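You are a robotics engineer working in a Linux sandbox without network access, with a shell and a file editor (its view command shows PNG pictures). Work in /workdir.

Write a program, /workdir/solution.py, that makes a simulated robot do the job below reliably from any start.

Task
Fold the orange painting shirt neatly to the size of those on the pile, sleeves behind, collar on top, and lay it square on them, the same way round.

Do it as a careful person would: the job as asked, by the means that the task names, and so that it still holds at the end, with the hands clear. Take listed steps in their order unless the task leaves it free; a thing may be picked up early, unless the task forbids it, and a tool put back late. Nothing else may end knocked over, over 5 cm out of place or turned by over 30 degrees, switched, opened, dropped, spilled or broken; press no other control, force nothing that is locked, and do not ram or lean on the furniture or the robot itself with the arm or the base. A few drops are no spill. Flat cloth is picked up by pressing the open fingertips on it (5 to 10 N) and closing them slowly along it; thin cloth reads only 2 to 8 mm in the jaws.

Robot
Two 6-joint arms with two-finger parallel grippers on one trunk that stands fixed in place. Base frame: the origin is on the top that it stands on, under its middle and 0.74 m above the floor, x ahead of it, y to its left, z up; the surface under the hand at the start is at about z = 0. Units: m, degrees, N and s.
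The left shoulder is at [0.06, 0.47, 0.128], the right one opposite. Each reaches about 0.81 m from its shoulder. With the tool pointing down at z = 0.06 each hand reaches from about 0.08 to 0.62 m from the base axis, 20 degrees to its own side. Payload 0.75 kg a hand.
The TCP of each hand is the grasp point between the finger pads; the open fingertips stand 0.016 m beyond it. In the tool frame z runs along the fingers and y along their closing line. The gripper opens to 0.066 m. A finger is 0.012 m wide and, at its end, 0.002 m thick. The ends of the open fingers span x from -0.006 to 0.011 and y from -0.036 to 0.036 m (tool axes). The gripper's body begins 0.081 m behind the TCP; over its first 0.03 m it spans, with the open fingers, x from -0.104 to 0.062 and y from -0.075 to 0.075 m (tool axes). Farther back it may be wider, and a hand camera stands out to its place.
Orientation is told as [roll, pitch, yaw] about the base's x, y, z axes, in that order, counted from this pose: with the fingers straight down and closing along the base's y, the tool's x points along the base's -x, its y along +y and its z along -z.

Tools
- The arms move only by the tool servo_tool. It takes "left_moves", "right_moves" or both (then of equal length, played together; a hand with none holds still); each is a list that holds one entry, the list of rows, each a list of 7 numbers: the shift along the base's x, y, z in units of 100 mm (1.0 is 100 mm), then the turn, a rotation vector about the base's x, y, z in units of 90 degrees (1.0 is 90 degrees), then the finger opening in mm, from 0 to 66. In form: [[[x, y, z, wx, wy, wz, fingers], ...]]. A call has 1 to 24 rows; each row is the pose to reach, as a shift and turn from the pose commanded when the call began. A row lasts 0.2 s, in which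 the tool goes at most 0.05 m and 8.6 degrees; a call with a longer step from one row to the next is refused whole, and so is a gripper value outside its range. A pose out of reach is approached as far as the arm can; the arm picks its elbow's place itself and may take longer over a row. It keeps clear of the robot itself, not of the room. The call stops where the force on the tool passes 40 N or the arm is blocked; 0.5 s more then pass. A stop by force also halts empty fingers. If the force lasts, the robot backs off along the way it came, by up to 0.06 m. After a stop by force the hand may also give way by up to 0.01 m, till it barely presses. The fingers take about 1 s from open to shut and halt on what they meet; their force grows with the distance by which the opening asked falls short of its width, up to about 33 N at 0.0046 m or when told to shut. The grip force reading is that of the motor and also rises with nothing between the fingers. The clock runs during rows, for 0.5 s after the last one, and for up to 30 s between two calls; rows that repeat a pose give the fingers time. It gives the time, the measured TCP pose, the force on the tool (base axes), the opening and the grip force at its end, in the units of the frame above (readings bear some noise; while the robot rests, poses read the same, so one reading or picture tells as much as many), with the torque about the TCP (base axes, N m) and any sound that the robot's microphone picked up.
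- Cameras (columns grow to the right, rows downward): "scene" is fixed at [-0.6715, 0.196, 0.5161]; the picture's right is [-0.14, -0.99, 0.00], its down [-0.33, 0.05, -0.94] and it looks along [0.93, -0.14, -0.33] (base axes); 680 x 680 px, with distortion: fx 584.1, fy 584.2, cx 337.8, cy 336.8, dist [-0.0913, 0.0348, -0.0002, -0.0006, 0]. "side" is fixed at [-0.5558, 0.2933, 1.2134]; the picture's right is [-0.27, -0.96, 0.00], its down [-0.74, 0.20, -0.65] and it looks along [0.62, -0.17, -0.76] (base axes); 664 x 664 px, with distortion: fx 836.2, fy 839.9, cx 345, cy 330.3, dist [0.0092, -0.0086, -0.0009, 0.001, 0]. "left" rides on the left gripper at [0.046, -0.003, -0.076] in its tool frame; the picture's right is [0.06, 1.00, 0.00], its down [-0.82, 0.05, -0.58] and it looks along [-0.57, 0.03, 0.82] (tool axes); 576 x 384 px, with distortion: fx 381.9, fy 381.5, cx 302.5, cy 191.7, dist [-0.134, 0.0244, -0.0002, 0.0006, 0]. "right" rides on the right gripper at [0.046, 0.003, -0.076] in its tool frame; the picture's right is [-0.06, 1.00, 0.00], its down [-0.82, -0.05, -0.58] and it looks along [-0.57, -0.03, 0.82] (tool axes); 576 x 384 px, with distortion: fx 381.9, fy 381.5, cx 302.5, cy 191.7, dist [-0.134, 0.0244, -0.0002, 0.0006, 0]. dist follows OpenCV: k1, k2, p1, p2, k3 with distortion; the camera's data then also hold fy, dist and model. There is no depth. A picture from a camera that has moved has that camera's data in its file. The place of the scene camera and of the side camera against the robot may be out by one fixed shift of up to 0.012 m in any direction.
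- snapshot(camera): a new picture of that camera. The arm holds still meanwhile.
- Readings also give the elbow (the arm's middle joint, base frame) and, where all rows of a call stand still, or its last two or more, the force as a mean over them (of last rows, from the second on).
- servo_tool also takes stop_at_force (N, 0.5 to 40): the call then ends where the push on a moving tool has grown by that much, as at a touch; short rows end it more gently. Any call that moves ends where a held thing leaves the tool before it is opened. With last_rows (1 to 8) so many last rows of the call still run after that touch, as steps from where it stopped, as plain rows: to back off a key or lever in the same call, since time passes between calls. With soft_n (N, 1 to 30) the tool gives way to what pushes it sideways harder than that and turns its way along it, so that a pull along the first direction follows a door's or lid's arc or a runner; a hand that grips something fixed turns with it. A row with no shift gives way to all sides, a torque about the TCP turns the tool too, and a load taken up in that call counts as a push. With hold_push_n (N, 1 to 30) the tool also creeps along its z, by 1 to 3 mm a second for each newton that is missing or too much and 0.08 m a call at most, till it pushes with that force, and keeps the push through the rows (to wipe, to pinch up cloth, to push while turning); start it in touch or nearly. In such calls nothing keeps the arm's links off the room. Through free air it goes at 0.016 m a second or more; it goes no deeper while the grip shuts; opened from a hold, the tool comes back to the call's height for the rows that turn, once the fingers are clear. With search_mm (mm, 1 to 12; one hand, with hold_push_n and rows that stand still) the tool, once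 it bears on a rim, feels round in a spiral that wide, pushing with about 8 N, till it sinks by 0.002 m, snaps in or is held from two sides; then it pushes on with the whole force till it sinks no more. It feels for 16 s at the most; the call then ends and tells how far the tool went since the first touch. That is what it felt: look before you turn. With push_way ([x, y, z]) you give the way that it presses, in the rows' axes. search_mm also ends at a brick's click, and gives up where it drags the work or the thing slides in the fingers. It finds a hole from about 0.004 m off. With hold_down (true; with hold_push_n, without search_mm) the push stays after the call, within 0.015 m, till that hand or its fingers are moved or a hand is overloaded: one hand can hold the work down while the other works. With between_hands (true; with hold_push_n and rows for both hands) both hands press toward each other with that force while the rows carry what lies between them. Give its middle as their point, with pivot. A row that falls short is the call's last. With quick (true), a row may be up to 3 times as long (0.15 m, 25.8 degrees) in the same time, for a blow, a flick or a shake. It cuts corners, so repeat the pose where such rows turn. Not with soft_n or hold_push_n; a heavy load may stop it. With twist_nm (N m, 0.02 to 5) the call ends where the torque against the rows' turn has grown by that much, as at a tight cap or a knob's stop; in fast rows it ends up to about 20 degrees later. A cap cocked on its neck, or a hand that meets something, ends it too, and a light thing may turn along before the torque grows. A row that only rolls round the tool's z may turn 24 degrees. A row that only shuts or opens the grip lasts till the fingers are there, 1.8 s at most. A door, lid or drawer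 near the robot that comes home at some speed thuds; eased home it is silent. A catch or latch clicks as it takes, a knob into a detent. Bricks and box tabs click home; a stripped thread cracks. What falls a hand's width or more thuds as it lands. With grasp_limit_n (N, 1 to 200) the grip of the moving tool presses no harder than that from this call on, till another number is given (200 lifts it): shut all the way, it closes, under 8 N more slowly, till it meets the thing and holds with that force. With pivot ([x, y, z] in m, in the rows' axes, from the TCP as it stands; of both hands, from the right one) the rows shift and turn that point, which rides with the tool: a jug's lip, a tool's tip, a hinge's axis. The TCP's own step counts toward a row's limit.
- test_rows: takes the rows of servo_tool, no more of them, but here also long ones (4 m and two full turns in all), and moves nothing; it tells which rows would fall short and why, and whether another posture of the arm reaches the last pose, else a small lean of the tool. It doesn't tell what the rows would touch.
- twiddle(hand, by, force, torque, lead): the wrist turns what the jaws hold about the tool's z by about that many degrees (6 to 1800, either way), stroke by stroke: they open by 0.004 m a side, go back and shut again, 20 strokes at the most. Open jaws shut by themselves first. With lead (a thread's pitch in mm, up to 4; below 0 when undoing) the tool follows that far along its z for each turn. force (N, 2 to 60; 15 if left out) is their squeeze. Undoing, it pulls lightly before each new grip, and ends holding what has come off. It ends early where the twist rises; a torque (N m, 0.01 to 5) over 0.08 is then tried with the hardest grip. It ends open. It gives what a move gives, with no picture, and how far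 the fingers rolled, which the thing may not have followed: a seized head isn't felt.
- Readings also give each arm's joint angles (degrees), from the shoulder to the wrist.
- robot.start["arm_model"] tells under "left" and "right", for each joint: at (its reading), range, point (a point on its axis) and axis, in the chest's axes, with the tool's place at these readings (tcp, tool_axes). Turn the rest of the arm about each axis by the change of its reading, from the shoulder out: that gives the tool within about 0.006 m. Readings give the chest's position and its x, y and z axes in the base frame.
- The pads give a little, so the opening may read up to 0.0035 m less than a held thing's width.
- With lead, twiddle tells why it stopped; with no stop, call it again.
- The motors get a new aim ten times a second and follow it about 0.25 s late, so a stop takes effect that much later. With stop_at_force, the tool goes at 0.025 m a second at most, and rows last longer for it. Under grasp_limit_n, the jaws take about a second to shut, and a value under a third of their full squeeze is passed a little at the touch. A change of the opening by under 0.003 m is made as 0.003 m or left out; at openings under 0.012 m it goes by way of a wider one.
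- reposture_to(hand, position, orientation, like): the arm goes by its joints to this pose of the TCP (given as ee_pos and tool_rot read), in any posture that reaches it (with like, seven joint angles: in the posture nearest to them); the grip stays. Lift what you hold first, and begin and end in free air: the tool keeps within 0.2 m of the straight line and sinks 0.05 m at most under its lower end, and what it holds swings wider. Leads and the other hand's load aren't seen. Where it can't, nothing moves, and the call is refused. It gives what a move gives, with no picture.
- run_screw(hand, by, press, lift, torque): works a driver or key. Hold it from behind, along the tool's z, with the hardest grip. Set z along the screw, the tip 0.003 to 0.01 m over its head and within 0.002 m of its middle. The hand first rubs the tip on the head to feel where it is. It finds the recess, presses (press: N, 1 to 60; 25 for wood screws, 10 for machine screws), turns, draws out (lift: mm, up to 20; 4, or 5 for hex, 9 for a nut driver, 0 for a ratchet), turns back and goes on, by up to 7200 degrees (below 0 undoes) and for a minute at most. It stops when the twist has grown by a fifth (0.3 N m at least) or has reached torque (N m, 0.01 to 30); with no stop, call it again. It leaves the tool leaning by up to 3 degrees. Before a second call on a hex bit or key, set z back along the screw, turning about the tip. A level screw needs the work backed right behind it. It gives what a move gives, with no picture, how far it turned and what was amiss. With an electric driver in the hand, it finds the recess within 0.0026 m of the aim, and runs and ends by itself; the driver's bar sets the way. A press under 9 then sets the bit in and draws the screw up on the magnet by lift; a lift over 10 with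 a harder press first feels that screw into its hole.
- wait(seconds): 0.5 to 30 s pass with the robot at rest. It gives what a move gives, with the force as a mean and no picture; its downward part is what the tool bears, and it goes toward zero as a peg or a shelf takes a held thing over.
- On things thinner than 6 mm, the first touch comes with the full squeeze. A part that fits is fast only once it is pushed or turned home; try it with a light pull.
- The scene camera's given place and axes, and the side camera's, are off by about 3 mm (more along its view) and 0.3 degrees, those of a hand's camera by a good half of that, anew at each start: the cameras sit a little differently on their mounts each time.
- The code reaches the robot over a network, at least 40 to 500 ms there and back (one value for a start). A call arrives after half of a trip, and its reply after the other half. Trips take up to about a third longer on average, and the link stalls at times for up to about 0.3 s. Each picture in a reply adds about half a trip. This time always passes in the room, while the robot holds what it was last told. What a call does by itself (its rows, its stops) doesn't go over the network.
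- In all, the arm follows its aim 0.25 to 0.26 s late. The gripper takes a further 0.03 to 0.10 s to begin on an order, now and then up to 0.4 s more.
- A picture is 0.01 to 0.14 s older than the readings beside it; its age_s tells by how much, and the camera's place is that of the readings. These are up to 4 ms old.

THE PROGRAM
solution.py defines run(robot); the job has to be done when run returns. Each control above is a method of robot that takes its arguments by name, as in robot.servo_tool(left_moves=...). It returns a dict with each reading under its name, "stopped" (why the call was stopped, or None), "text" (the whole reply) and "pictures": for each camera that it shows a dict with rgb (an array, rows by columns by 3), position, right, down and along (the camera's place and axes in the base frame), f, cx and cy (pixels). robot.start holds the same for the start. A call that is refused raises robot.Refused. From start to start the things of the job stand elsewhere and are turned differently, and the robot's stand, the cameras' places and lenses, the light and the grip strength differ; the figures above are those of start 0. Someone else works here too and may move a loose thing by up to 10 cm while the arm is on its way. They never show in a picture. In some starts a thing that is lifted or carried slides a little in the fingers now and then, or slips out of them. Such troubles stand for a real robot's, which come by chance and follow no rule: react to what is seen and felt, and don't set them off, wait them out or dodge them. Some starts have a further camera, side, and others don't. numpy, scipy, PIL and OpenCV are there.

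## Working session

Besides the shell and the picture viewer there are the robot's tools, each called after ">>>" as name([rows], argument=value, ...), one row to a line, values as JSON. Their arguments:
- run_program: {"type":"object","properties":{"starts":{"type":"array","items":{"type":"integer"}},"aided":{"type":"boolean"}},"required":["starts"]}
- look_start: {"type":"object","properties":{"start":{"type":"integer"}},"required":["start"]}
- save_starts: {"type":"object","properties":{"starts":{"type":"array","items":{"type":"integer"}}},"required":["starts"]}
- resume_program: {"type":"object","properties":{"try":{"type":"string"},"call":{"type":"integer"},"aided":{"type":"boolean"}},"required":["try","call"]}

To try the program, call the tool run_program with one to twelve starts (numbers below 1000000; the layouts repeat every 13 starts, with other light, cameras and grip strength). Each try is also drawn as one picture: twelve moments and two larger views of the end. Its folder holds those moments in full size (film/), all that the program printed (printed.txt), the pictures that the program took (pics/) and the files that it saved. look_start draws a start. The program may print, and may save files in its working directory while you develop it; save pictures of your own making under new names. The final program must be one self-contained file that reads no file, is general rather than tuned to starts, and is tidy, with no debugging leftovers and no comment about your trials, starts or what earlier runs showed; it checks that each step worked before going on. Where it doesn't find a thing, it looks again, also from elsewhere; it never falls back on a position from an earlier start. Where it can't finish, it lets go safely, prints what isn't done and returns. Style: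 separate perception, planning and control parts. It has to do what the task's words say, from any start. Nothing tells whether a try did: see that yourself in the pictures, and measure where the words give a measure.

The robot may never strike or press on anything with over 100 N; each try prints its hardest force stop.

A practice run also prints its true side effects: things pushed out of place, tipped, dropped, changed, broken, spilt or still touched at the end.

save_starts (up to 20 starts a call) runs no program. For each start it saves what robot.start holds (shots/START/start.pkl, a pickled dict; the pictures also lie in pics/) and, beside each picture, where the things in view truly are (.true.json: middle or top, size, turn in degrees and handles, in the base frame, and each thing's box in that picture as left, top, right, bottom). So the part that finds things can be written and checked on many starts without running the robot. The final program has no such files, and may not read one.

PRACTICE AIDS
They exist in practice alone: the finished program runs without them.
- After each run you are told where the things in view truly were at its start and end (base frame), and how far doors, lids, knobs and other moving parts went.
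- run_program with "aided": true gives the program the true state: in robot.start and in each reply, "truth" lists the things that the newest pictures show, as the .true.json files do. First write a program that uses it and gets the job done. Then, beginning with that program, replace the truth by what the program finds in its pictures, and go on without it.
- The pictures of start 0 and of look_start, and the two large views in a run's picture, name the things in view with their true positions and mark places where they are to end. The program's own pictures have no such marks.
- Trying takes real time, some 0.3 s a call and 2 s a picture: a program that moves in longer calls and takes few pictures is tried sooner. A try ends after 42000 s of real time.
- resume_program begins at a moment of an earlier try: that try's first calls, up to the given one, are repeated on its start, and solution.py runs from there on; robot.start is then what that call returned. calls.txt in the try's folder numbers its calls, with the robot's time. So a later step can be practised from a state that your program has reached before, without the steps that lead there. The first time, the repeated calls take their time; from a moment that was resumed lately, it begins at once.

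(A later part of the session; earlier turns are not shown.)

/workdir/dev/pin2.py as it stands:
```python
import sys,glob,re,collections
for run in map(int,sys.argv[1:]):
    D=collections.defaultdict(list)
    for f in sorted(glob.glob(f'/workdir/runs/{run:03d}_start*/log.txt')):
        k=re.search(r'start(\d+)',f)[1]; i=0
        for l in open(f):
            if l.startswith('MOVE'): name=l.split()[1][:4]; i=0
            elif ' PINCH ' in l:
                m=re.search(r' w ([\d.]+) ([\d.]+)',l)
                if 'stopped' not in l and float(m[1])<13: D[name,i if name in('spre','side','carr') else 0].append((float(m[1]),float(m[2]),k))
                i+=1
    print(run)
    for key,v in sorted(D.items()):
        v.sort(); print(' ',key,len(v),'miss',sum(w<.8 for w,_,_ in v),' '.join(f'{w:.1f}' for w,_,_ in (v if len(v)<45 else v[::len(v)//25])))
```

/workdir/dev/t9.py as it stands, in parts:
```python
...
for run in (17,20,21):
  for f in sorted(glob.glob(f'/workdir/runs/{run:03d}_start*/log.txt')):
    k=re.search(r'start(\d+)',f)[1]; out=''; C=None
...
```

```bash
cd /workdir; grep -B4 "LETGO.*fell short" runs/021_*/log.txt | grep -v "^--" | sed 's#runs/021_start##; s#/log.txt##' | cut -c1-330 | grep -v " view \|STATE\|LIE\|halfw" | head -70; cat dev/fake.py | head -120
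```

```text
52-#296 t=703.2 r=8840 l n=2 tip [0.194 0.185 0.004] err [-0.1  0.2  0.9] q [ 67   4 129  -5  44  43] F [1.2, -0.9, 1.9] w 39.0 0.0  
52-#296 t=703.2 r=8840 r n=2 tip [0.494 0.034 0.004] err [ 1.8 -0.4  5.6] q [ 61  67  27 -40  73  75] F [-4.1, -6.3, 1.3] w 38.9 0.0  
52-#297 t=706.6 PINCH l [0.1973 0.1896 0.0032] aim [0.1973 0.1896 0.0032] F [0.6, -4.9, 6.5] w 13.7 0.0 
52-#297 t=706.6 PINCH r [0.4976 0.0434 0.0025] aim [0.4976 0.0434 0.0025] F [-2.5, -4.8, 7.8] w 14.6 0.1 
52:LETGO <run_path>.Trouble: a move was cut short (it fell short)
52-#311 t=730.6 r=8976 l n=4 tip [0.205 0.206 0.004] err [-0.1  0.2  0.6] q [ 63   2 132  -4  42  36] F [1.5, -1.4, 1.2] w 38.6 0.1  
52-#311 t=730.6 r=8976 r n=4 tip [0.51  0.036 0.004] err [1.  1.  6.4] q [ 58  65  30 -37  67  69] F [-4.0, -7.7, -0.2] w 39.0 0.0  
52-#312 t=733.8 PINCH l [0.2109 0.2147 0.0031] aim [0.2109 0.2147 0.0031] F [1.3, -4.5, 7.9] w 3.6 7.6 
52-#312 t=733.8 PINCH r [0.5131 0.0484 0.0031] aim [0.5131 0.0484 0.0031] F [-4.2, -5.5, 6.4] w 3.2 8.7 
52:LETGO <run_path>.Trouble: a move was cut short (it fell short)
55-#81 t=150.0 r=1241 l n=2 tip [0.218 0.217 0.004] err [ 0.2 -0.   1.6] q [ 59   1 133  -3  42  24] F [1.1, -0.5, 1.4] w 38.9 0.2  
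55-#81 t=150.0 r=1241 r n=2 tip [0.465 0.034 0.004] err [0.6 2.5 6.9] q [ 40  64  31  39  76 -81] F [-7.5, -4.9, 0.6] w 38.9 0.1  
55-#82 t=153.5 PINCH l [0.2254 0.2222 0.0008] aim [0.2254 0.2222 0.0008] F [-1.6, -2.5, 10.3] w 3.3 6.5 
55-#82 t=153.5 PINCH r [ 0.4734  0.0412 -0.0003] aim [ 0.4734  0.0412 -0.0003] F [-5.9, -7.4, 8.4] w 3.0 8.4 
55:LETGO <run_path>.Trouble: a move was cut short (it fell short)
55-#96 t=176.1 r=1513 l n=2 tip [0.218 0.218 0.004] err [ 0.  -0.4  1.4] q [ 59   1 133  -3  42  25] F [-0.2, -0.8, 0.8] w 38.9 0.1  
55-#96 t=176.1 r=1513 r n=2 tip [0.476 0.034 0.004] err [-0.1  1.1 10.3] q [  60   65   28  -32   75 -108] F [-0.9, -1.5, 1.1] w 38.9 0.0  
55-#97 t=179.6 PINCH l [0.2267 0.2244 0.001 ] aim [0.2267 0.2244 0.001 ] F [-0.2, -2.7, 7.7] w 3.3 5.2 
55-#97 t=179.6 PINCH r [0.4795 0.0461 0.0005] aim [0.4795 0.0461 0.0005] F [1.0, 3.1, 11.0] w 3.3 6.4 
55:LETGO <run_path>.Trouble: a move was cut short (it fell short)
55-#111 t=202.4 r=1824 l n=2 tip [0.218 0.213 0.004] err [-0.4  1.4  2.1] q [ 60   2 132  -3  42  28] F [1.0, -0.2, 0.7] w 38.9 0.1  
55-#111 t=202.4 r=1824 r n=2 tip [0.484 0.036 0.004] err [ 1.1 -0.   7.1] q [  60   65   28  -32   74 -110] F [-3.4, -4.5, 0.2] w 38.9 0.0  
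55-#112 t=205.6 PINCH l [0.2247 0.2215 0.0009] aim [0.2247 0.2215 0.0009] F [0.9, -4.9, 7.6] w 3.7 6.9 
55-#112 t=205.6 PINCH r [0.4869 0.0483 0.0001] aim [0.4869 0.0483 0.0001] F [-1.6, -2.2, 8.1] w 2.6 32.8 
55:LETGO <run_path>.Trouble: a move was cut short (it fell short)
55-#126 t=228.7 r=2139 l n=2 tip [0.218 0.212 0.004] err [-1.4  0.5  0.7] q [ 60   2 132  -3  42  28] F [0.8, -0.7, 0.9] w 38.9 0.0  
55-#126 t=228.7 r=2139 r n=2 tip [0.488 0.032 0.004] err [1.4 0.6 7.4] q [  59   65   27  -31   74 -111] F [-4.3, -6.9, -0.6] w 38.5 0.0  
55-#127 t=232.2 PINCH l [0.223  0.2183 0.0009] aim [0.223  0.2183 0.0009] F [1.0, -4.3, 7.5] w 3.7 6.5 
55-#127 t=232.2 PINCH r [0.4912 0.0442 0.0005] aim [0.4912 0.0442 0.0005] F [-2.9, -3.2, 6.5] w 2.6 33.4 
55:LETGO <run_path>.Trouble: a move was cut short (it fell short)
61-#328 t=719.4 r=7866 l n=2 tip [0.205 0.238 0.004] err [-0.4  1.  -0.5] q [ 59  -3 138  -3  41  24] F [0.0, 0.1, 1.3] w 38.8 0.1  
61-#328 t=719.4 r=7866 r n=2 tip [0.476 0.035 0.004] err [ 1.4 -0.   5.1] q [  61   66   26  -33   77 -106] F [-0.9, -0.6, 1.3] w 38.8 0.1  
61-#329 t=722.9 PINCH l [0.2126 0.2457 0.0025] aim [0.2126 0.2457 0.0025] F [0.8, -3.3, 9.7] w 3.6 4.1 
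61-#329 t=722.9 PINCH r [0.4795 0.0446 0.0021] aim [0.4795 0.0446 0.0021] F [1.4, 3.5, 10.0] w 2.8 10.4 
61:LETGO <run_path>.Trouble: a move was cut short (it fell short)
61-#343 t=745.6 r=8149 l n=2 tip [0.207 0.233 0.004] err [0.1 1.  1.5] q [ 60  -2 137  -3  41  25] F [-0.4, -0.5, 1.9] w 38.8 0.0  
61-#343 t=745.6 r=8149 r n=2 tip [0.479 0.036 0.004] err [ 3.4 -0.4  3.5] q [  61   66   25  -33   76 -108] F [-3.1, -6.3, 0.7] w 38.8 0.1  
61-#344 t=748.9 PINCH l [0.2109 0.2369 0.0023] aim [0.2109 0.2369 0.0023] F [0.8, -3.2, 8.1] w 14.0 0.1 
61-#344 t=748.9 PINCH r [0.4831 0.0441 0.0021] aim [0.4831 0.0441 0.0021] F [-1.5, 0.9, 5.9] w 14.0 0.0 
61:LETGO <run_path>.Trouble: a move was cut short (it fell short)
61-#358 t=772.0 r=8386 l n=2 tip [0.205 0.235 0.004] err [-1.1  0.1  1. ] q [ 60  -3 137  -3  41  26] F [0.7, -0.8, 1.5] w 39.2 0.0  
61-#358 t=772.0 r=8386 r n=2 tip [0.48  0.038 0.004] err [ 2.4 -0.3  6.5] q [  60   67   25  -33   76 -109] F [-4.3, -6.7, 0.3] w 39.2 0.0  
61-#359 t=775.4 PINCH l [0.2072 0.2387 0.0024] aim [0.2072 0.2387 0.0024] F [0.6, -2.8, 8.3] w 13.6 0.1 
61-#359 t=775.4 PINCH r [0.484  0.0471 0.0019] aim [0.484  0.0471 0.0019] F [1.5, 3.7, 10.0] w 13.6 0.1 
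61:LETGO <run_path>.Trouble: a move was cut short (it fell short)
61-#373 t=798.3 r=8565 l n=2 tip [0.205 0.232 0.004] err [-0.7  0.1  0.7] q [ 60  -2 136  -3  41  27] F [1.3, 0.2, 2.1] w 38.4 0.2  
61-#373 t=798.3 r=8565 r n=2 tip [0.482 0.039 0.004] err [2.  1.3 6. ] q [ 61  66  27 -37  73  73] F [-4.4, -7.1, -0.3] w 39.2 0.1  
61-#374 t=801.6 PINCH l [0.2091 0.2347 0.0026] aim [0.2091 0.2347 0.0026] F [1.3, -3.0, 7.1] w 13.6 0.1 
61-#374 t=801.6 PINCH r [0.487  0.0489 0.0038] aim [0.487  0.0489 0.0038] F [1.6, 2.9, 9.2] w 13.6 0.1 
61:LETGO <run_path>.Trouble: a move was cut short (it fell short)
63-#114 t=244.2 r=2686 l n=11q tip [0.073 0.038 0.075] err [-2.6 -0.   2.5] q [ 87   4 115   5  36 -11] F [0.3, -0.8, 1.1] w 39.1 0.0  
63-#114 t=244.2 r=2686 r n=11q tip [-0.008 -0.278  0.075] err [1.5 1.1 0.4] q [106 -16 134   4  71  18] F [-1.2, 2.4, 0.9] w 38.4 0.1  
63-#117 t=246.9 r=2701 r n=2 tip [-0.009 -0.28   0.005] err [0. 0. 0.] q [106  -6 141   4  54  17] F [0.3, 0.8, 2.1] w 38.4 0.1  ["left hand out of reach, approached as far as the arm can: row 2 (row 2: the arm would meet the robot's body; short by 0.021 m and 0.0 degrees)"]
63-#117 t=246.9 r=2701 l n=2 tip [0.071 0.037 0.026] err [0. 0. 0.] q [ 87  10 119   7  26 -13] F [-0.4, -0.2, 1.1] w 39.1 0.0  ["left hand out of reach, approached as far as the arm can: row 2 (row 2: the arm would meet the robot's body; short by 0.021 m and 0.0 degrees)"]
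63:LETGO <run_path>.Trouble: a move was cut short (it fell short)
63-#124 t=258.4 r=2856 l n=11q tip [0.072 0.04  0.075] err [ 0.7  6.8 -5.7] q [ 87   4 116   5  36 -10] F [0.3, -0.4, 1.1] w 39.1 0.1  
63-#124 t=258.4 r=2856 r n=11q tip [-0.008 -0.276  0.075] err [ 3.5 -3.4 -4.1] q [106 -15 134   4  71  18] F [0.4, 2.6, 0.2] w 38.4 0.0  
63-#127 t=261.2 r=2870 r n=2 tip [-0.009 -0.277  0.004] err [0. 0. 0.] q [106  -5 141   4  54  17] F [-0.2, 1.9, 5.1] w 38.8 0.4  ["left hand out of reach, approached as far as the arm can: row 2 (row 2: the arm would meet the robot's body; short by 0.019 m and 0.0 degrees)"]
63-#127 t=261.2 r=2870 l n=2 tip [0.07  0.039 0.024] err [0. 0. 0.] q [ 87  10 120   8  26 -13] F [0.4, -0.8, 1.3] w 39.1 0.1  ["left hand out of reach, approached as far as the arm can: row 2 (row 2: the arm would meet the robot's body; short by 0.019 m and 0.0 degrees)"]
63:LETGO <run_path>.Trouble: a move was cut short (it fell short)
63-#279 t=647.7 r=8468 l n=11q tip [0.076 0.03  0.075] err [-2.2 -1.1  4.1] q [ 87   6 114   3  36  -6] F [0.4, 0.2, 1.8] w 38.8 0.1  
63-#279 t=647.7 r=8468 r n=11q tip [-0.03  -0.266  0.075] err [-4.3 -0.9  2.3] q [114 -19 137   0  62  25] F [-0.8, 3.1, 0.6] w 39.1 0.0  
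63-#282 t=650.5 r=8477 r n=2 tip [-0.029 -0.267  0.004] err [0. 0. 0.] q [114  -9 144   0  45  25] F [0.4, -0.3, 1.7] w 39.1 0.0  ["left hand out of reach, approached as far as the arm can: row 2 (row 2: the arm would meet the robot's body; short by 0.027 m and 0.0 degrees)"]
63-#282 t=650.5 r=8477 l n=2 tip [0.073 0.031 0.032] err [0. 0. 0.] q [ 87  10 117   4  28  -7] F [-0.9, 0.3, 1.5] w 38.8 0.1  ["left hand out of reach, approached as far as the arm can: row 2 (row 2: the arm would meet the robot's body; short by 0.027 m and 0.0 degrees)"]
63:LETGO <run_path>.Trouble: a move was cut short (it fell short)
63-#289 t=662.2 r=8555 l n=11q tip [0.075 0.032 0.075] err [ 3.   1.8 -6.3] q [ 87   3 118   4  28  -8] F [0.3, 0.7, 1.5] w 38.8 0.0  
63-#289 t=662.2 r=8555 r n=11q tip [-0.03  -0.266  0.075] err [ 0.8 -2.  -3.3] q [112 -15 134   2  66  22] F [-0.2, 1.5, 0.5] w 39.1 0.1  
63-#292 t=665.0 r=8564 r n=2 tip [-0.029 -0.267  0.006] err [0. 0. 0.] q [112  -6 141   2  50  21] F [-0.5, 0.9, 1.0] w 39.1 0.1  ["left hand out of reach, approached as far as the arm can: row 2 (row 2: the arm would meet the robot's body; short by 0.022 m and 1.0 degrees)"]
63-#292 t=665.0 r=8564 l n=2 tip [0.075 0.031 0.028] err [0. 0. 0.] q [ 87   9 122   7  20 -10] F [-0.5, -0.5, 1.0] w 38.8 0.0  ["left hand out of reach, approached as far as the arm can: row 2 (row 2: the arm would meet the robot's body; short by 0.022 m and 1.0 degrees)"]
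63:LETGO <run_path>.Trouble: a move was cut short (it fell short)
"""kinematic stand-in for the robot with painted pictures and scripted cloth, to catch crashes before a run"""
import sys,os,pickle,json,numpy as np,shutil,cv2,glob,time
from scipy.spatial.transform import Rotation as Ro
k=int(sys.argv[1]); st=pickle.load(open(f'/workdir/shots/{k}/start.pkl','rb')); T=[t for f in glob.glob(f'/workdir/shots/{k}/pics/*.true.json')+glob.glob(f'/workdir/shots/{k+13}/pics/*.true.json') for t in json.load(open(f))['things']]
d=f'/tmp/runs/fake_start{k}'; shutil.rmtree(d,ignore_errors=True); os.makedirs(d); os.chdir(d)
sys.path.insert(0,'/workdir'); import solution as S
from solution import Frame,box,heading,norm,at_height
p=max([t for t in T if 'folded' in t['name']],key=lambda t:t['centre'][2]); a=np.radians(p['yaw']+90); PILE=Frame(np.array(p['centre'][:2])-.0645*heading(a),a)
heap=np.array([t for t in T if 'painting' in t['name']][0]['centre'][:2]); side=-np.sign(p['centre'][1])
front={1:.6,7:.59,2:.455,5:.4,6:.47,11:.46,12:.4}.get(k%13,.645)
def fill(im,P,c): cv2.fillPoly(im,[np.int32((S.to_cells(P)[:,::-1]*2+.5)*8)],c,cv2.LINE_AA,3)
OR=(190,95,55,255)
def flower(im,f,cut=-.056):
    fill(im,f.to_table(box([cut,-.06],[.056,.06])),(225,220,205,255)); t=np.arange(16)*np.pi/8
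    fill(im,f.to_table(heading(t)*np.tile([.047,.027],8)[:,None]),(80,85,158,255)); fill(im,f.to_table(heading(t)*.011),(230,170,40,255))
base=np.full((980,1320,4),(195,195,185,255),np.uint8)
fill(base,box([front,-1],[1,1]),(150,143,140,255) if side>0 else (60,58,55,255)); fill(base,box([-1,-1],[front-.7,1]),(150,143,140,255) if side<0 else (60,58,55,255))
top=np.zeros_like(base); fill(top,PILE.to_table(box([-.04,-.092],[.173,.092])),OR); flower(top,PILE,-.04)
class W: last=None; im=None; frame=None; folds=[]; n=0; h=.036
def world():
    m=getattr(S.Dev,'last',None); now=getattr(S.Dev,'now',None)
    if now is not None and now.hem is not None and R.mid:
        im=base.copy(); fill(im,Frame(now.hem.to_table([.012,.02]),now.hem.angle-.06).to_table(box([0,-.085],[.25,.085])),OR); return im
    if W.im is not None and m is W.last: return W.im
    W.last=m; W.im=im=base.copy()
    def paint(lie): im[cv2.resize((lie.depth(S.MAP_XY)>0).astype(np.uint8),None,fx=2,fy=2)>0]=OR
    if m is None: t=np.arange(9)*.7; fill(im,heap+heading(t+k)*np.array([.13,.09,.1,.08,.11,.09,.1,.11,.08])[:,None],OR)
    elif m.name=='drawing_out':
        o=m.outcome; f=Frame((o[1]+o[2])/2,S.bearing(o[1]-o[0])); fill(im,f.to_table([[.01,0],[-.15,.07],[-.38,.06],[-.46,0],[-.36,-.07],[-.15,-.07]]),OR)
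    elif m.name=='stretching':
        A,B=m.waypoints[-1][:,:2]; n=S.unit((A+B)/2-m.outcome.mean(0)); sg=np.sign(S.across(A-B)@n)
        n=sg*S.unit(S.across(A-B)); h,c=S.HEM_CORNER*[1,-sg],S.CUFF_TOP*[1,sg]; ang=S.bearing(A-B)-S.bearing(c-h); paint(S.Lie(Frame(Frame(B,ang).to_table(-h),ang),[Frame(A+.006*n,S.bearing(n))]))
    elif m.name=='spreading':
        o=m.outcome; W.frame=Frame((o[0]+o[-1])/2,S.bearing(o[8]-(o[0]+o[-1])/2)); W.folds=[]; paint(S.Lie(W.frame)); W.n+=1
        if W.n==1: flower(im,Frame(W.frame.to_table([.267,0]),W.frame.angle))
    elif m.name=='side_fold':
        sg=np.sign(W.frame.to_local(m.waypoints[0][0,:2])[1]); W.folds.append(S.side_fold(S.Lie(W.frame),sg,.19)); paint(S.Lie(W.frame,W.folds))
    elif m.name=='towing':
        sh=(m.waypoints[-1]-m.waypoints[0])[0,:2]; im[cv2.resize((S.Lie(W.frame,W.folds).depth(S.MAP_XY-sh)>0).astype(np.uint8),None,fx=2,fy=2)>0]=OR
    elif m.name[:4] in('half','refo'):
        if m.name[0]=='h': o=m.outcome; W.f=Frame((o[1]+o[2])/2,S.bearing(o[0]-o[1]))
        d=.05 if m.name[0]=='r' else .03; f=Frame(W.f.to_table([.056,0]),W.f.angle); fill(im,f.to_table([[-d,-.094],[.14,-.094],[.17,-.052],[.157,0],[.17,.052],[.14,.094],[-d,.094]]),OR); flower(im,f,-d)
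    else: W.h=.07
    return im
RAYS={}
def render(p):
    key=p['rgb'].shape
    if key not in RAYS:
        px=np.stack(np.meshgrid(np.arange(key[1]),np.arange(key[0])),-1).reshape(-1,1,2).astype(np.float32)
        u=cv2.undistortPoints(px,np.array([[p['f'],0,p['cx']],[0,p['fy'],p['cy']],[0,0,1]]),np.array(p['dist'],float)); RAYS[key]=at_height(u.reshape(*key[:2],2),1)
    r=RAYS[key]@np.array([p['right'],p['down'],p['along']]); c=np.array(p['position']); w=world()
    def at(im,z): return cv2.remap(im,np.float32(S.to_cells(c+r*((z-c[2])/np.minimum(r[...,2:],-1e-3)))[...,::-1]*2+.5),None,cv2.INTER_LINEAR,borderMode=cv2.BORDER_REPLICATE)
    a,b=at(w,.002),at(top,W.h); return np.where(b[...,3:]>250,b[...,:3],a[...,:3])
class R:
    start=st; Refused=ValueError; t=0; mid=False
    P={h:np.array(st[h+'_ee_pos']) for h in S.HANDS}; A={h:Ro.from_euler('xyz',st[h+'_tool_rot'],degrees=True).as_matrix()@S.TOOL_DOWN for h in S.HANDS}
    P0=dict(P);A0=dict(A);last={k:v for k,v in st.items() if k!='pictures'}; rng=np.random.default_rng(k)
    def servo_tool(s,**k):
        o=dict(s.last); o['stopped']=None; cut=None
        shut=[h for h in S.HANDS if h+'_moves' in k and k[h+'_moves'][0][0][6]==0 and o[h+'_grip_width']>0]
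        if shut and s.rng.random()<float(os.environ.get('SLIP',0)): cut=1+s.rng.integers(sum(r[6]==0 for r in k[shut[0]+'_moves'][0]))
        for h in S.HANDS:
            if h+'_moves' in k:
                r=np.array(k[h+'_moves'][0]);n=len(r);assert n<=24 and np.isfinite(r).all() and 0<=r[:,6].min() and r[:,6].max()<=66
                z=np.vstack([np.zeros(7),r]); f=3 if k.get('quick') else 1; Q=Ro.from_rotvec(z[:,3:6]*np.pi/2)
                assert norm(np.diff(z[:,:3],axis=0)).max()<=.5*f and (Q[1:]*Q[:-1].inv()).magnitude().max()<np.radians(8.6*f)
                r=r[:cut]; s.P[h]=s.P[h]+r[-1,:3]/10; s.A[h]=Ro.from_rotvec(r[-1,3:6]*np.pi/2).as_matrix()@s.A[h]
                q=S.joints_for(h,s.P[h],s.A[h])[0]
                o[h+'_ee_pos']=s.P[h];o[h+'_tool_rot']=Ro.from_matrix(s.A[h]@S.TOOL_DOWN).as_euler('xyz',degrees=True);o[h+'_grip_width']=max(r[-1,6]/1e3,.003)
        if cut: o['stopped']='slip'; o[shut[s.rng.integers(len(shut))]+'_grip_width']=0.
        R.mid=all(k[h+'_moves'][0][-1][6]==0 for h in S.HANDS if h+'_moves' in k)
        s.t+=n*.2+.8;o['clock']=s.t;s.last=o;return o
    def reposture_to(s,**k): return s.last
    def snapshot(s,camera):
        p=dict(st['pictures'][camera]);s.t+=.2
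        if camera in s.P:
            M=s.A[camera]@s.A0[camera].T;p['position']=s.P[camera]+M@(p['position']-s.P0[camera])
            for a in('right','down','along'):p[a]=M@p[a]
            p['rgb']=render(p)
        return {'pictures':{camera:p}}
S.LIMIT=int(os.environ.get('LIMIT',70))
S.sag=lambda hand,q: 0*q
t=time.time(); S.run(R()); print(k,'ok',round(time.time()-t))
```

```bash
cd /workdir; grep -H "^HEM\|^PACKET\|^TOP\|^BENCH\|MOVE refold\|^STRIP\|^TOWED" runs/021_*/log.txt | sed 's#runs/021_start##; s#/log.txt##; s/{.left.*//; s/  */ /g' | cut -c1-330
```

```text
52:BENCH -0.052000000000000005 0.642 (np.float64(-0.252), np.float64(0.642)) left [ 0.2399 -0.1559] 7.071931081249071 0.0369187799180763 0.04699999999999992 0.192 
52:STRIP [ 0.275 -0.028] 97.0 L 0.440 W 0.177 bulge 0.002 tips [ 0.443 0.042 0.437 -0.054] widths [0.165 0.178 0.175]
52:TOWED [ 0.28 -0.041] 100.3 L 0.205 W 0.178 bulge 0.222 tips [ 0.209 0.044 0.201 -0.056] widths [0.174 0.18 0.176]
52:HEM [ 0.0258 -0.0027] -2.8 true [ 0.0363 -0.039 0.0439 0.0419]
52:PACKET True False [0.258 0.194] -87.0 L 0.210 W 0.190 bulge 0.003 tips [ 0.209 0.06 0.211 -0.032] widths [0.183 0.195 0.182] flower [ 0.0402 -0.0061] ang 1.8 skew 0.001 stray 0.001 gap 0.035 [ 0.1888 0.0378 0.1876 -0.0423]
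52:MOVE refolding 5.61 18 from [[0.342, 0.018, 0.0], [0.207, 0.008, 0.0]] to [[0.343, -0.018, 0.02], [0.207, -0.025, 0.02]]
52:HEM None true [ 0.1133 -0.0392 0.0377 -0.0101]
52:PACKET True False [0.254 0.166] -83.7 L 0.210 W 0.193 bulge 0.003 tips [ 0.2099 0.045 0.2103 -0.059 ] widths [0.184 0.195 0.183] flower [ 0.0401 -0.0077] ang 0.2 skew -0.026 stray 0.002 gap 0.010 [ 0.1925 0.0321 0.1744 -0.0132]
52:TOP overhang 0.022 shift [-0.003 0.0164] turn -2.8 gaps 0.022
53:BENCH -0.109 0.582 (np.float64(-0.309), np.float64(0.582)) left [ 0.1283 -0.2633] -8.34283544697811 0.03607413211915114 0.04699999999999992 0.192 
53:STRIP [ 0.214 -0.102] 89.6 L 0.432 W 0.183 bulge 0.002 tips [ 0.435 0.046 0.429 -0.054] widths [0.173 0.183 0.173]
53:TOWED [ 0.218 -0.256] 95.4 L 0.407 W 0.184 bulge 0.039 tips [ 0.41 0.046 0.403 -0.056] widths [0.023 0.185 0.174]
53:HEM [ 0.0267 -0.0001] -2.8 true [ 0.0222 -0.0463 0.0377 0.0216]
53:PACKET True True [0.189 0.12 ] -87.3 L 0.218 W 0.187 bulge 0.003 tips [ 0.217 0.054 0.219 -0.034] widths [0.189 0.187 0.179] flower [ 0.0448 -0.005 ] ang 3.1 skew 0.004 stray 0.005 gap 0.070 [ 0.2014 0.0473 0.1871 -0.0221]
53:TOP overhang 0.01 shift [-0.0043 0.0086] turn -0.6 gaps 0.012
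54:BENCH -0.24000000000000002 0.45199999999999996 (np.float64(-0.24000000000000002), np.float64(0.702)) right [0.212 0.2497] 167.80337713397117 0.03764153536789155 0.04899999999999992 0.18 
54:STRIP [0.217 0.078] -94.5 L 0.431 W 0.175 bulge 0.002 tips [ 0.435 0.052 0.427 -0.044] widths [0.167 0.176 0.169]
54:TOWED [0.215 0.147] -96.1 L 0.297 W 0.176 bulge 0.006 tips [ 0.3 0.05 0.294 -0.05 ] widths [0.184 0.176 0.169]
54:TOWED [0.216 0.147] -95.8 L 0.296 W 0.176 bulge 0.007 tips [ 0.302 0.05 0.289 -0.044] widths [0.184 0.176 0.172]
54:HEM [ 0.0183 -0.0004] -1.4 true [ 0.0249 -0.0157 0.0399 0.014 ]
54:PACKET True True [ 0.181 -0.124] 81.4 L 0.218 W 0.181 bulge 0.004 tips [ 0.212 0.02 0.224 -0.044] widths [0.185 0.18 0.169] flower [0.0544 0.0046] ang 4.7 skew 0.007 stray 0.008 gap 0.056 [ 0.1837 0.0174 0.174 -0.0124]
54:TOP overhang 0.008 shift [-0.0048 -0.0053] turn 0.3 gaps 0.011
55:BENCH -0.04700000000000001 0.646 (np.float64(-0.24700000000000003), np.float64(0.646)) left [ 0.293 -0.2969] 26.693177028290968 0.03559737091277181 0.044999999999999915 0.191 
55:STRIP [ 0.233 -0.09 ] 88.9 L 0.440 W 0.181 bulge 0.002 tips [ 0.44 0.05 0.439 -0.05 ] widths [0.171 0.183 0.185]
55:TOWED [ 0.235 -0.232] 92.1 L 0.367 W 0.181 bulge 0.009 tips [ 0.367 0.046 0.367 -0.048] widths [0.064 0.181 0.181]
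55:TOWED [ 0.23 -0.235] 91.5 L 0.376 W 0.185 bulge 0.008 tips [ 0.377 0.05 0.375 -0.052] widths [0.065 0.185 0.186]
55:TOWED [ 0.234 -0.234] 91.6 L 0.382 W 0.183 bulge 0.008 tips [ 0.384 0.048 0.379 -0.05 ] widths [0.065 0.181 0.183]
55:STRIP [ 0.226 -0.088] 89.8 L 0.436 W 0.191 bulge 0.003 tips [ 0.436 0.05 0.436 -0.052] widths [0.185 0.191 0.185]
55:TOWED [ 0.227 -0.234] 93.8 L 0.369 W 0.185 bulge 0.012 tips [ 0.369 0.048 0.368 -0.05 ] widths [0.073 0.185 0.181]
55:HEM [ 0.0159 -0.0043] 1.0 true [ 0.0294 -0.0474 0.0201 0.0234]
55:PACKET True True [0.212 0.075] -85.2 L 0.216 W 0.194 bulge 0.003 tips [ 0.218 0.032 0.213 -0.052] widths [0.198 0.192 0.186] flower [0.0437 0.0006] ang 0.8 skew -0.009 stray 0.005 gap 0.058 [ 0.176 0.0433 0.1831 -0.0276]
55:TOP overhang 0.038 shift [0.0054 0.0116] turn -10.8 gaps 0.032
56:BENCH -0.05 0.642 (np.float64(-0.25), np.float64(0.642)) left [ 0.2791 -0.2419] -27.00759550223613 0.035933804389184365 0.04899999999999992 0.185 
56:STRIP [ 0.235 -0.065] 94.1 L 0.431 W 0.167 bulge 0.003 tips [ 0.43 0.048 0.431 -0.052] widths [0.169 0.17 0.161]
56:TOWED [ 0.241 -0.153] 97.7 L 0.304 W 0.164 bulge 0.018 tips [ 0.303 0.048 0.305 -0.05 ] widths [0.164 0.163 0.16 ]
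56:HEM None true [0.0541 0.0032 0.0563 0.0493]
56:PACKET True False [0.194 0.151] -88.4 L 0.251 W 0.185 bulge 0.009 tips [ 0.2398 0.0949 0.2625 -0.0066] widths [0.177 0.189 0.153] flower [0.0853 0.007 ] ang 12.6 skew 0.086 stray 0.015 gap 0.020 [ 0.1604 0.0181 0.1612 -0.024 ]
56:STRIP [ 0.253 -0.053] 94.0 L 0.421 W 0.181 bulge 0.002 tips [ 0.426 0.048 0.415 -0.052] widths [0.171 0.183 0.18 ]
56:TOWED [ 0.26 -0.152] 95.4 L 0.288 W 0.182 bulge 0.015 tips [ 0.294 0.048 0.282 -0.052] widths [0.184 0.179 0.182]
56:HEM [0.0399 0.0149] -4.3 true [ 0.0432 -0.014 0.0472 0.0499]
56:PACKET False False [0.228 0.184] -89.2 L 0.208 W 0.189 bulge 0.001 tips [ 0.205 0.048 0.21 -0.044] widths [0.187 0.187 0.191] flower [ 0.0565 -0.001 ] ang 3.5 skew 0.007 stray 0.019 gap 0.088 [ 0.181 0.0212 0.1811 -0.0399]
57:BENCH -0.258 0.4 (np.float64(-0.458), np.float64(0.65)) right [0.1489 0.2525] -145.43608121752445 0.03618003833005395 0.044999999999999915 0.18 
58:BENCH -0.24000000000000002 0.4559999999999999 (np.float64(-0.24000000000000002), np.float64(0.706)) right [0.2243 0.2583] -176.84473864815394 0.035593110422321717 0.044999999999999915 0.192 
58:STRIP [0.216 0.089] -93.5 L 0.429 W 0.184 bulge 0.003 tips [ 0.431 0.056 0.427 -0.042] widths [0.176 0.184 0.179]
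58:TOWED [0.212 0.155] -93.6 L 0.312 W 0.185 bulge 0.004 tips [ 0.312 0.058 0.311 -0.044] widths [0.184 0.186 0.181]
58:HEM [ 0.0202 -0.007 ] -0.5 true [ 0.0213 -0.0353 0.0333 0.0145]
58:PACKET True True [ 0.192 -0.123] 89.0 L 0.218 W 0.191 bulge 0.003 tips [ 0.218 0.026 0.217 -0.054] widths [0.195 0.191 0.177] flower [0.049 0.0027] ang -0.7 skew 0.001 stray 0.002 gap 0.065 [ 0.1971 0.0232 0.1839 -0.0251]
58:TOP overhang 0.008 shift [ 0.0018 -0.0073] turn -0.7 gaps 0.009
59:BENCH -0.099 0.592 (np.float64(-0.29900000000000004), np.float64(0.592)) left [ 0.1944 -0.2354] 10.459712681946003 0.03566006197472588 0.04699999999999992 0.192 
59:STRIP [ 0.204 -0.091] 91.5 L 0.433 W 0.187 bulge 0.005 tips [ 0.435 0.054 0.43 -0.052] widths [0.181 0.187 0.184]
59:TOWED [ 0.202 -0.127] 94.7 L 0.278 W 0.188 bulge 0.005 tips [ 0.277 0.052 0.278 -0.052] widths [0.186 0.189 0.184]
59:HEM [0.0283 0.0046] -1.7 true [ 0.0325 -0.0213 0.0425 0.0391]
59:PACKET True True [0.183 0.151] -89.2 L 0.214 W 0.197 bulge 0.004 tips [ 0.218 0.042 0.209 -0.02 ] widths [0.197 0.201 0.188] flower [ 0.0466 -0.0049] ang -0.4 skew 0.005 stray 0.007 gap 0.064 [ 0.1884 0.026 0.1766 -0.0348]
59:TOP overhang 0.014 shift [ 0.0033 -0.0051] turn 4.0 gaps 0.017
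61:BENCH -0.054 0.638 (np.float64(-0.254), np.float64(0.638)) left [ 0.2734 -0.2954] -17.389882922035273 0.03538498614320939 0.04899999999999992 0.188 
61:STRIP [ 0.224 -0.117] 90.5 L 0.438 W 0.181 bulge 0.002 tips [ 0.444 0.038 0.431 -0.06 ] widths [0.171 0.182 0.175]
61:TOWED [ 0.229 -0.209] 92.2 L 0.355 W 0.181 bulge 0.018 tips [ 0.361 0.042 0.349 -0.06 ] widths [0.181 0.181 0.174]
61:TOWED [ 0.224 -0.221] 91.7 L 0.367 W 0.183 bulge 0.021 tips [ 0.371 0.036 0.363 -0.06 ] widths [0.021 0.183 0.175]
61:TOWED [ 0.224 -0.223] 91.5 L 0.376 W 0.183 bulge 0.025 tips [ 0.381 0.038 0.37 -0.06 ] widths [0.02 0.183 0.177]
62:BENCH -0.048 0.644 (np.float64(-0.248), np.float64(0.644)) left [ 0.2148 -0.2511] 29.46512672551123 0.03629824280107065 0.044999999999999915 0.192 
62:STRIP [ 0.237 -0.07 ] 89.7 L 0.442 W 0.185 bulge 0.002 tips [ 0.442 0.056 0.441 -0.048] widths [0.177 0.185 0.181]
62:TOWED [ 0.243 -0.165] 93.0 L 0.308 W 0.181 bulge 0.042 tips [ 0.309 0.054 0.307 -0.05 ] widths [0.185 0.179 0.181]
62:HEM [0.0267 0.0202] -4.4 true [ 0.0283 -0.0183 0.031 0.0537]
62:PACKET True True [0.21 0.159] -90.2 L 0.218 W 0.187 bulge 0.002 tips [ 0.221 0.046 0.215 -0.05 ] widths [0.189 0.187 0.181] flower [0.0483 0.0018] ang 2.5 skew 0.011 stray 0.005 gap 0.054 [ 0.1871 0.0392 0.1863 -0.0258]
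62:TOP overhang 0.004 shift [-0.0006 -0.0045] turn -4.4 gaps 0.016
63:BENCH -0.242 0.44899999999999995 (np.float64(-0.242), np.float64(0.699)) right [0.1527 0.2096] 167.60137134909178 0.03468952598982824 0.04899999999999992 0.186 
63:STRIP [0.212 0.055] -95.1 L 0.435 W 0.177 bulge 0.003 tips [ 0.435 0.052 0.434 -0.044] widths [0.175 0.178 0.172]
63:TOWED [0.22 0.23] -93.3 L 0.391 W 0.178 bulge 0.051 tips [ 0.392 0.048 0.39 -0.048] widths [0.012 0.177 0.174]
63:HEM [0.022 0.01 ] -1.3 true [ 0.0279 -0.0142 0.0352 0.1024]
63:PACKET False True [ 0.209 -0.173] 91.8 L 0.222 W 0.190 bulge 0.024 tips [ 0.22 0.034 0.223 -0.054] widths [0.189 0.189 0.209] flower [0.0511 0.0084] ang -3.4 skew -0.012 stray 0.005 gap 0.044 [ 0.1832 0.0139 0.1755 -0.1039]
64:BENCH -0.258 0.399 (np.float64(-0.458), np.float64(0.649)) right [0.1016 0.2199] -150.47917547804542 0.03518585927987929 0.04699999999999992 0.185 
64:STRIP [0.265 0.025] -106.9 L 0.425 W 0.165 bulge 0.006 tips [ 0.43 0.048 0.419 -0.052] widths [0.164 0.17 0.166]
64:TOWED [0.318 0.257] -107.4 L 0.426 W 0.167 bulge 0.010 tips [ 0.426 0.048 0.426 -0.05 ] widths [0.154 0.169 0.165]
64:HEM [0.0072 0.0194] -5.0 true [0.0178 0.0254 0.0351 0.1073]
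64:PACKET False False [ 0.228 -0.082] 64.8 L 0.190 W 0.181 bulge 0.026 tips [ 0.187 0.062 0.193 -0.02 ] widths [0.173 0.184 0.183] flower [0.0246 0.0175] ang 9.3 skew 0.064 stray 0.008 gap 0.074 [ 0.1701 0.0061 0.1579 -0.1113]
```

```bash
cd /workdir; grep -H "^STACKED" runs/021_*/log.txt | sed 's#runs/021_start##; s#/log.txt##; s/  */ /g' | cut -c1-900; cd dev; ./py pin2.py 21 2>&1 | tail -30 | cut -c1-400
```

```text
53:STACKED {'name': 'orange painting shirt', 'centre': [0.114, -0.251, 0.057], 'corners': [[0.015, -0.324, 0.064], [0.199, -0.346, 0.043], [0.235, -0.187, 0.066], [0.055, -0.144, 0.055]], 'top_z': 0.083, 'own_corners': [[0.233, -0.228, 0.05], [0.2, -0.289, 0.047], [0.079, -0.232, 0.046], [0.086, -0.282, 0.062]], 'lies_open': 0.26, 'neck': [0.228, -0.252, 0.043]}
54:STACKED {'name': 'orange painting shirt', 'centre': [0.225, 0.243, 0.056], 'corners': [[0.315, 0.322, 0.073], [0.124, 0.34, 0.063], [0.117, 0.183, 0.053], [0.296, 0.138, 0.064]], 'top_z': 0.084, 'own_corners': [[0.133, 0.25, 0.049], [0.147, 0.279, 0.05], [0.201, 0.202, 0.055], [0.282, 0.259, 0.053]], 'lies_open': 0.25, 'neck': [0.109, 0.265, 0.043]}
58:STACKED {'name': 'orange painting shirt', 'centre': [0.232, 0.264, 0.055], 'corners': [[0.327, 0.174, 0.048], [0.309, 0.361, 0.061], [0.121, 0.339, 0.058], [0.138, 0.169, 0.048]], 'top_z': 0.088, 'own_corners': [[0.13, 0.239, 0.047], [0.143, 0.286, 0.055], [0.233, 0.224, 0.054], [0.24, 0.299, 0.047]], 'lies_open': 0.27, 'neck': [0.116, 0.265, 0.043]}
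59:STACKED {'name': 'orange painting shirt', 'centre': [0.177, -0.241, 0.058], 'corners': [[0.075, -0.164, 0.064], [0.121, -0.36, 0.054], [0.294, -0.285, 0.053], [0.261, -0.137, 0.043]], 'top_z': 0.093, 'own_corners': [[0.263, -0.194, 0.045], [0.248, -0.258, 0.051], [0.153, -0.224, 0.047], [0.152, -0.247, 0.054]], 'lies_open': 0.26, 'neck': [0.28, -0.217, 0.043]}
62:STACKED {'name': 'orange painting shirt', 'centre': [0.198, -0.256, 0.056], 'corners': [[0.081, -0.211, 0.064], [0.165, -0.381, 0.057], [0.334, -0.281, 0.063], [0.262, -0.134, 0.055]], 'top_z': 0.081, 'own_corners': [[0.273, -0.184, 0.049], [0.287, -0.233, 0.052], [0.207, -0.279, 0.049], [0.216, -0.29, 0.061]], 'lies_open': 0.26, 'neck': [0.3, -0.207, 0.043]}
21
  ('carr', 0) 7 miss 0 5.9 6.1 6.1 6.4 6.5 7.3 7.6
  ('carr', 1) 7 miss 0 3.6 4.3 4.4 6.0 6.1 6.7 6.8
  ('clea', 0) 2 miss 0 2.2 4.9
  ('draw', 0) 77 miss 0 2.1 2.6 3.0 3.0 3.0 3.2 3.3 3.4 3.4 3.6 3.6 3.7 3.7 3.7 3.8 3.9 4.0 4.0 4.1 4.2 4.2 4.2 4.4 4.8 5.0 5.0
  ('half', 0) 36 miss 7 0.0 0.0 0.0 0.0 0.0 0.7 0.7 1.5 2.2 2.4 2.6 2.9 3.0 3.0 3.0 3.2 3.2 3.2 3.3 3.4 3.4 3.5 3.5 3.5 3.6 3.6 3.7 3.7 3.7 3.8 3.8 4.3 4.3 4.4 4.4 4.8
  ('refo', 0) 2 miss 0 3.4 3.8
  ('side', 0) 29 miss 2 0.0 0.0 2.0 2.0 2.2 2.5 2.6 2.7 2.8 2.8 3.0 3.0 3.0 3.0 3.0 3.2 3.2 3.2 3.2 3.4 3.5 3.5 3.7 3.8 4.1 4.2 4.2 4.3 4.8
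  ('side', 1) 29 miss 0 2.2 2.2 2.3 2.6 2.8 2.8 2.9 3.0 3.0 3.0 3.0 3.0 3.2 3.2 3.2 3.3 3.4 3.4 3.4 3.5 3.5 3.6 3.7 3.7 3.7 3.8 4.2 4.2 4.4
  ('spre', 0) 53 miss 3 0.0 0.0 2.0 2.6 2.8 2.9 3.0 3.1 3.2 3.2 3.2 3.2 3.3 3.3 3.4 3.5 3.6 3.6 3.6 3.7 3.7 3.7 3.7 3.9 4.1 4.2 7.0
  ('spre', 1) 53 miss 10 0.0 0.0 0.0 0.0 0.0 2.2 2.5 2.6 2.7 2.8 2.9 3.0 3.0 3.0 3.0 3.2 3.2 3.3 3.4 3.4 3.6 3.6 3.6 3.8 4.0 4.3 4.8
  ('stre', 0) 82 miss 1 0.0 2.2 2.3 2.5 2.7 3.0 3.2 3.2 3.3 3.4 3.6 3.6 3.6 3.7 3.7 3.8 4.0 4.1 4.2 4.2 4.2 4.3 4.4 4.5 4.7 5.0 5.2 5.7
  ('towi', 0) 26 miss 0 1.9 2.9 3.2 3.2 3.2 3.3 3.3 3.4 3.4 3.6 3.6 3.6 3.7 3.7 3.7 3.8 3.9 4.0 4.0 4.0 4.1 4.1 4.1 4.2 4.2 4.6
```

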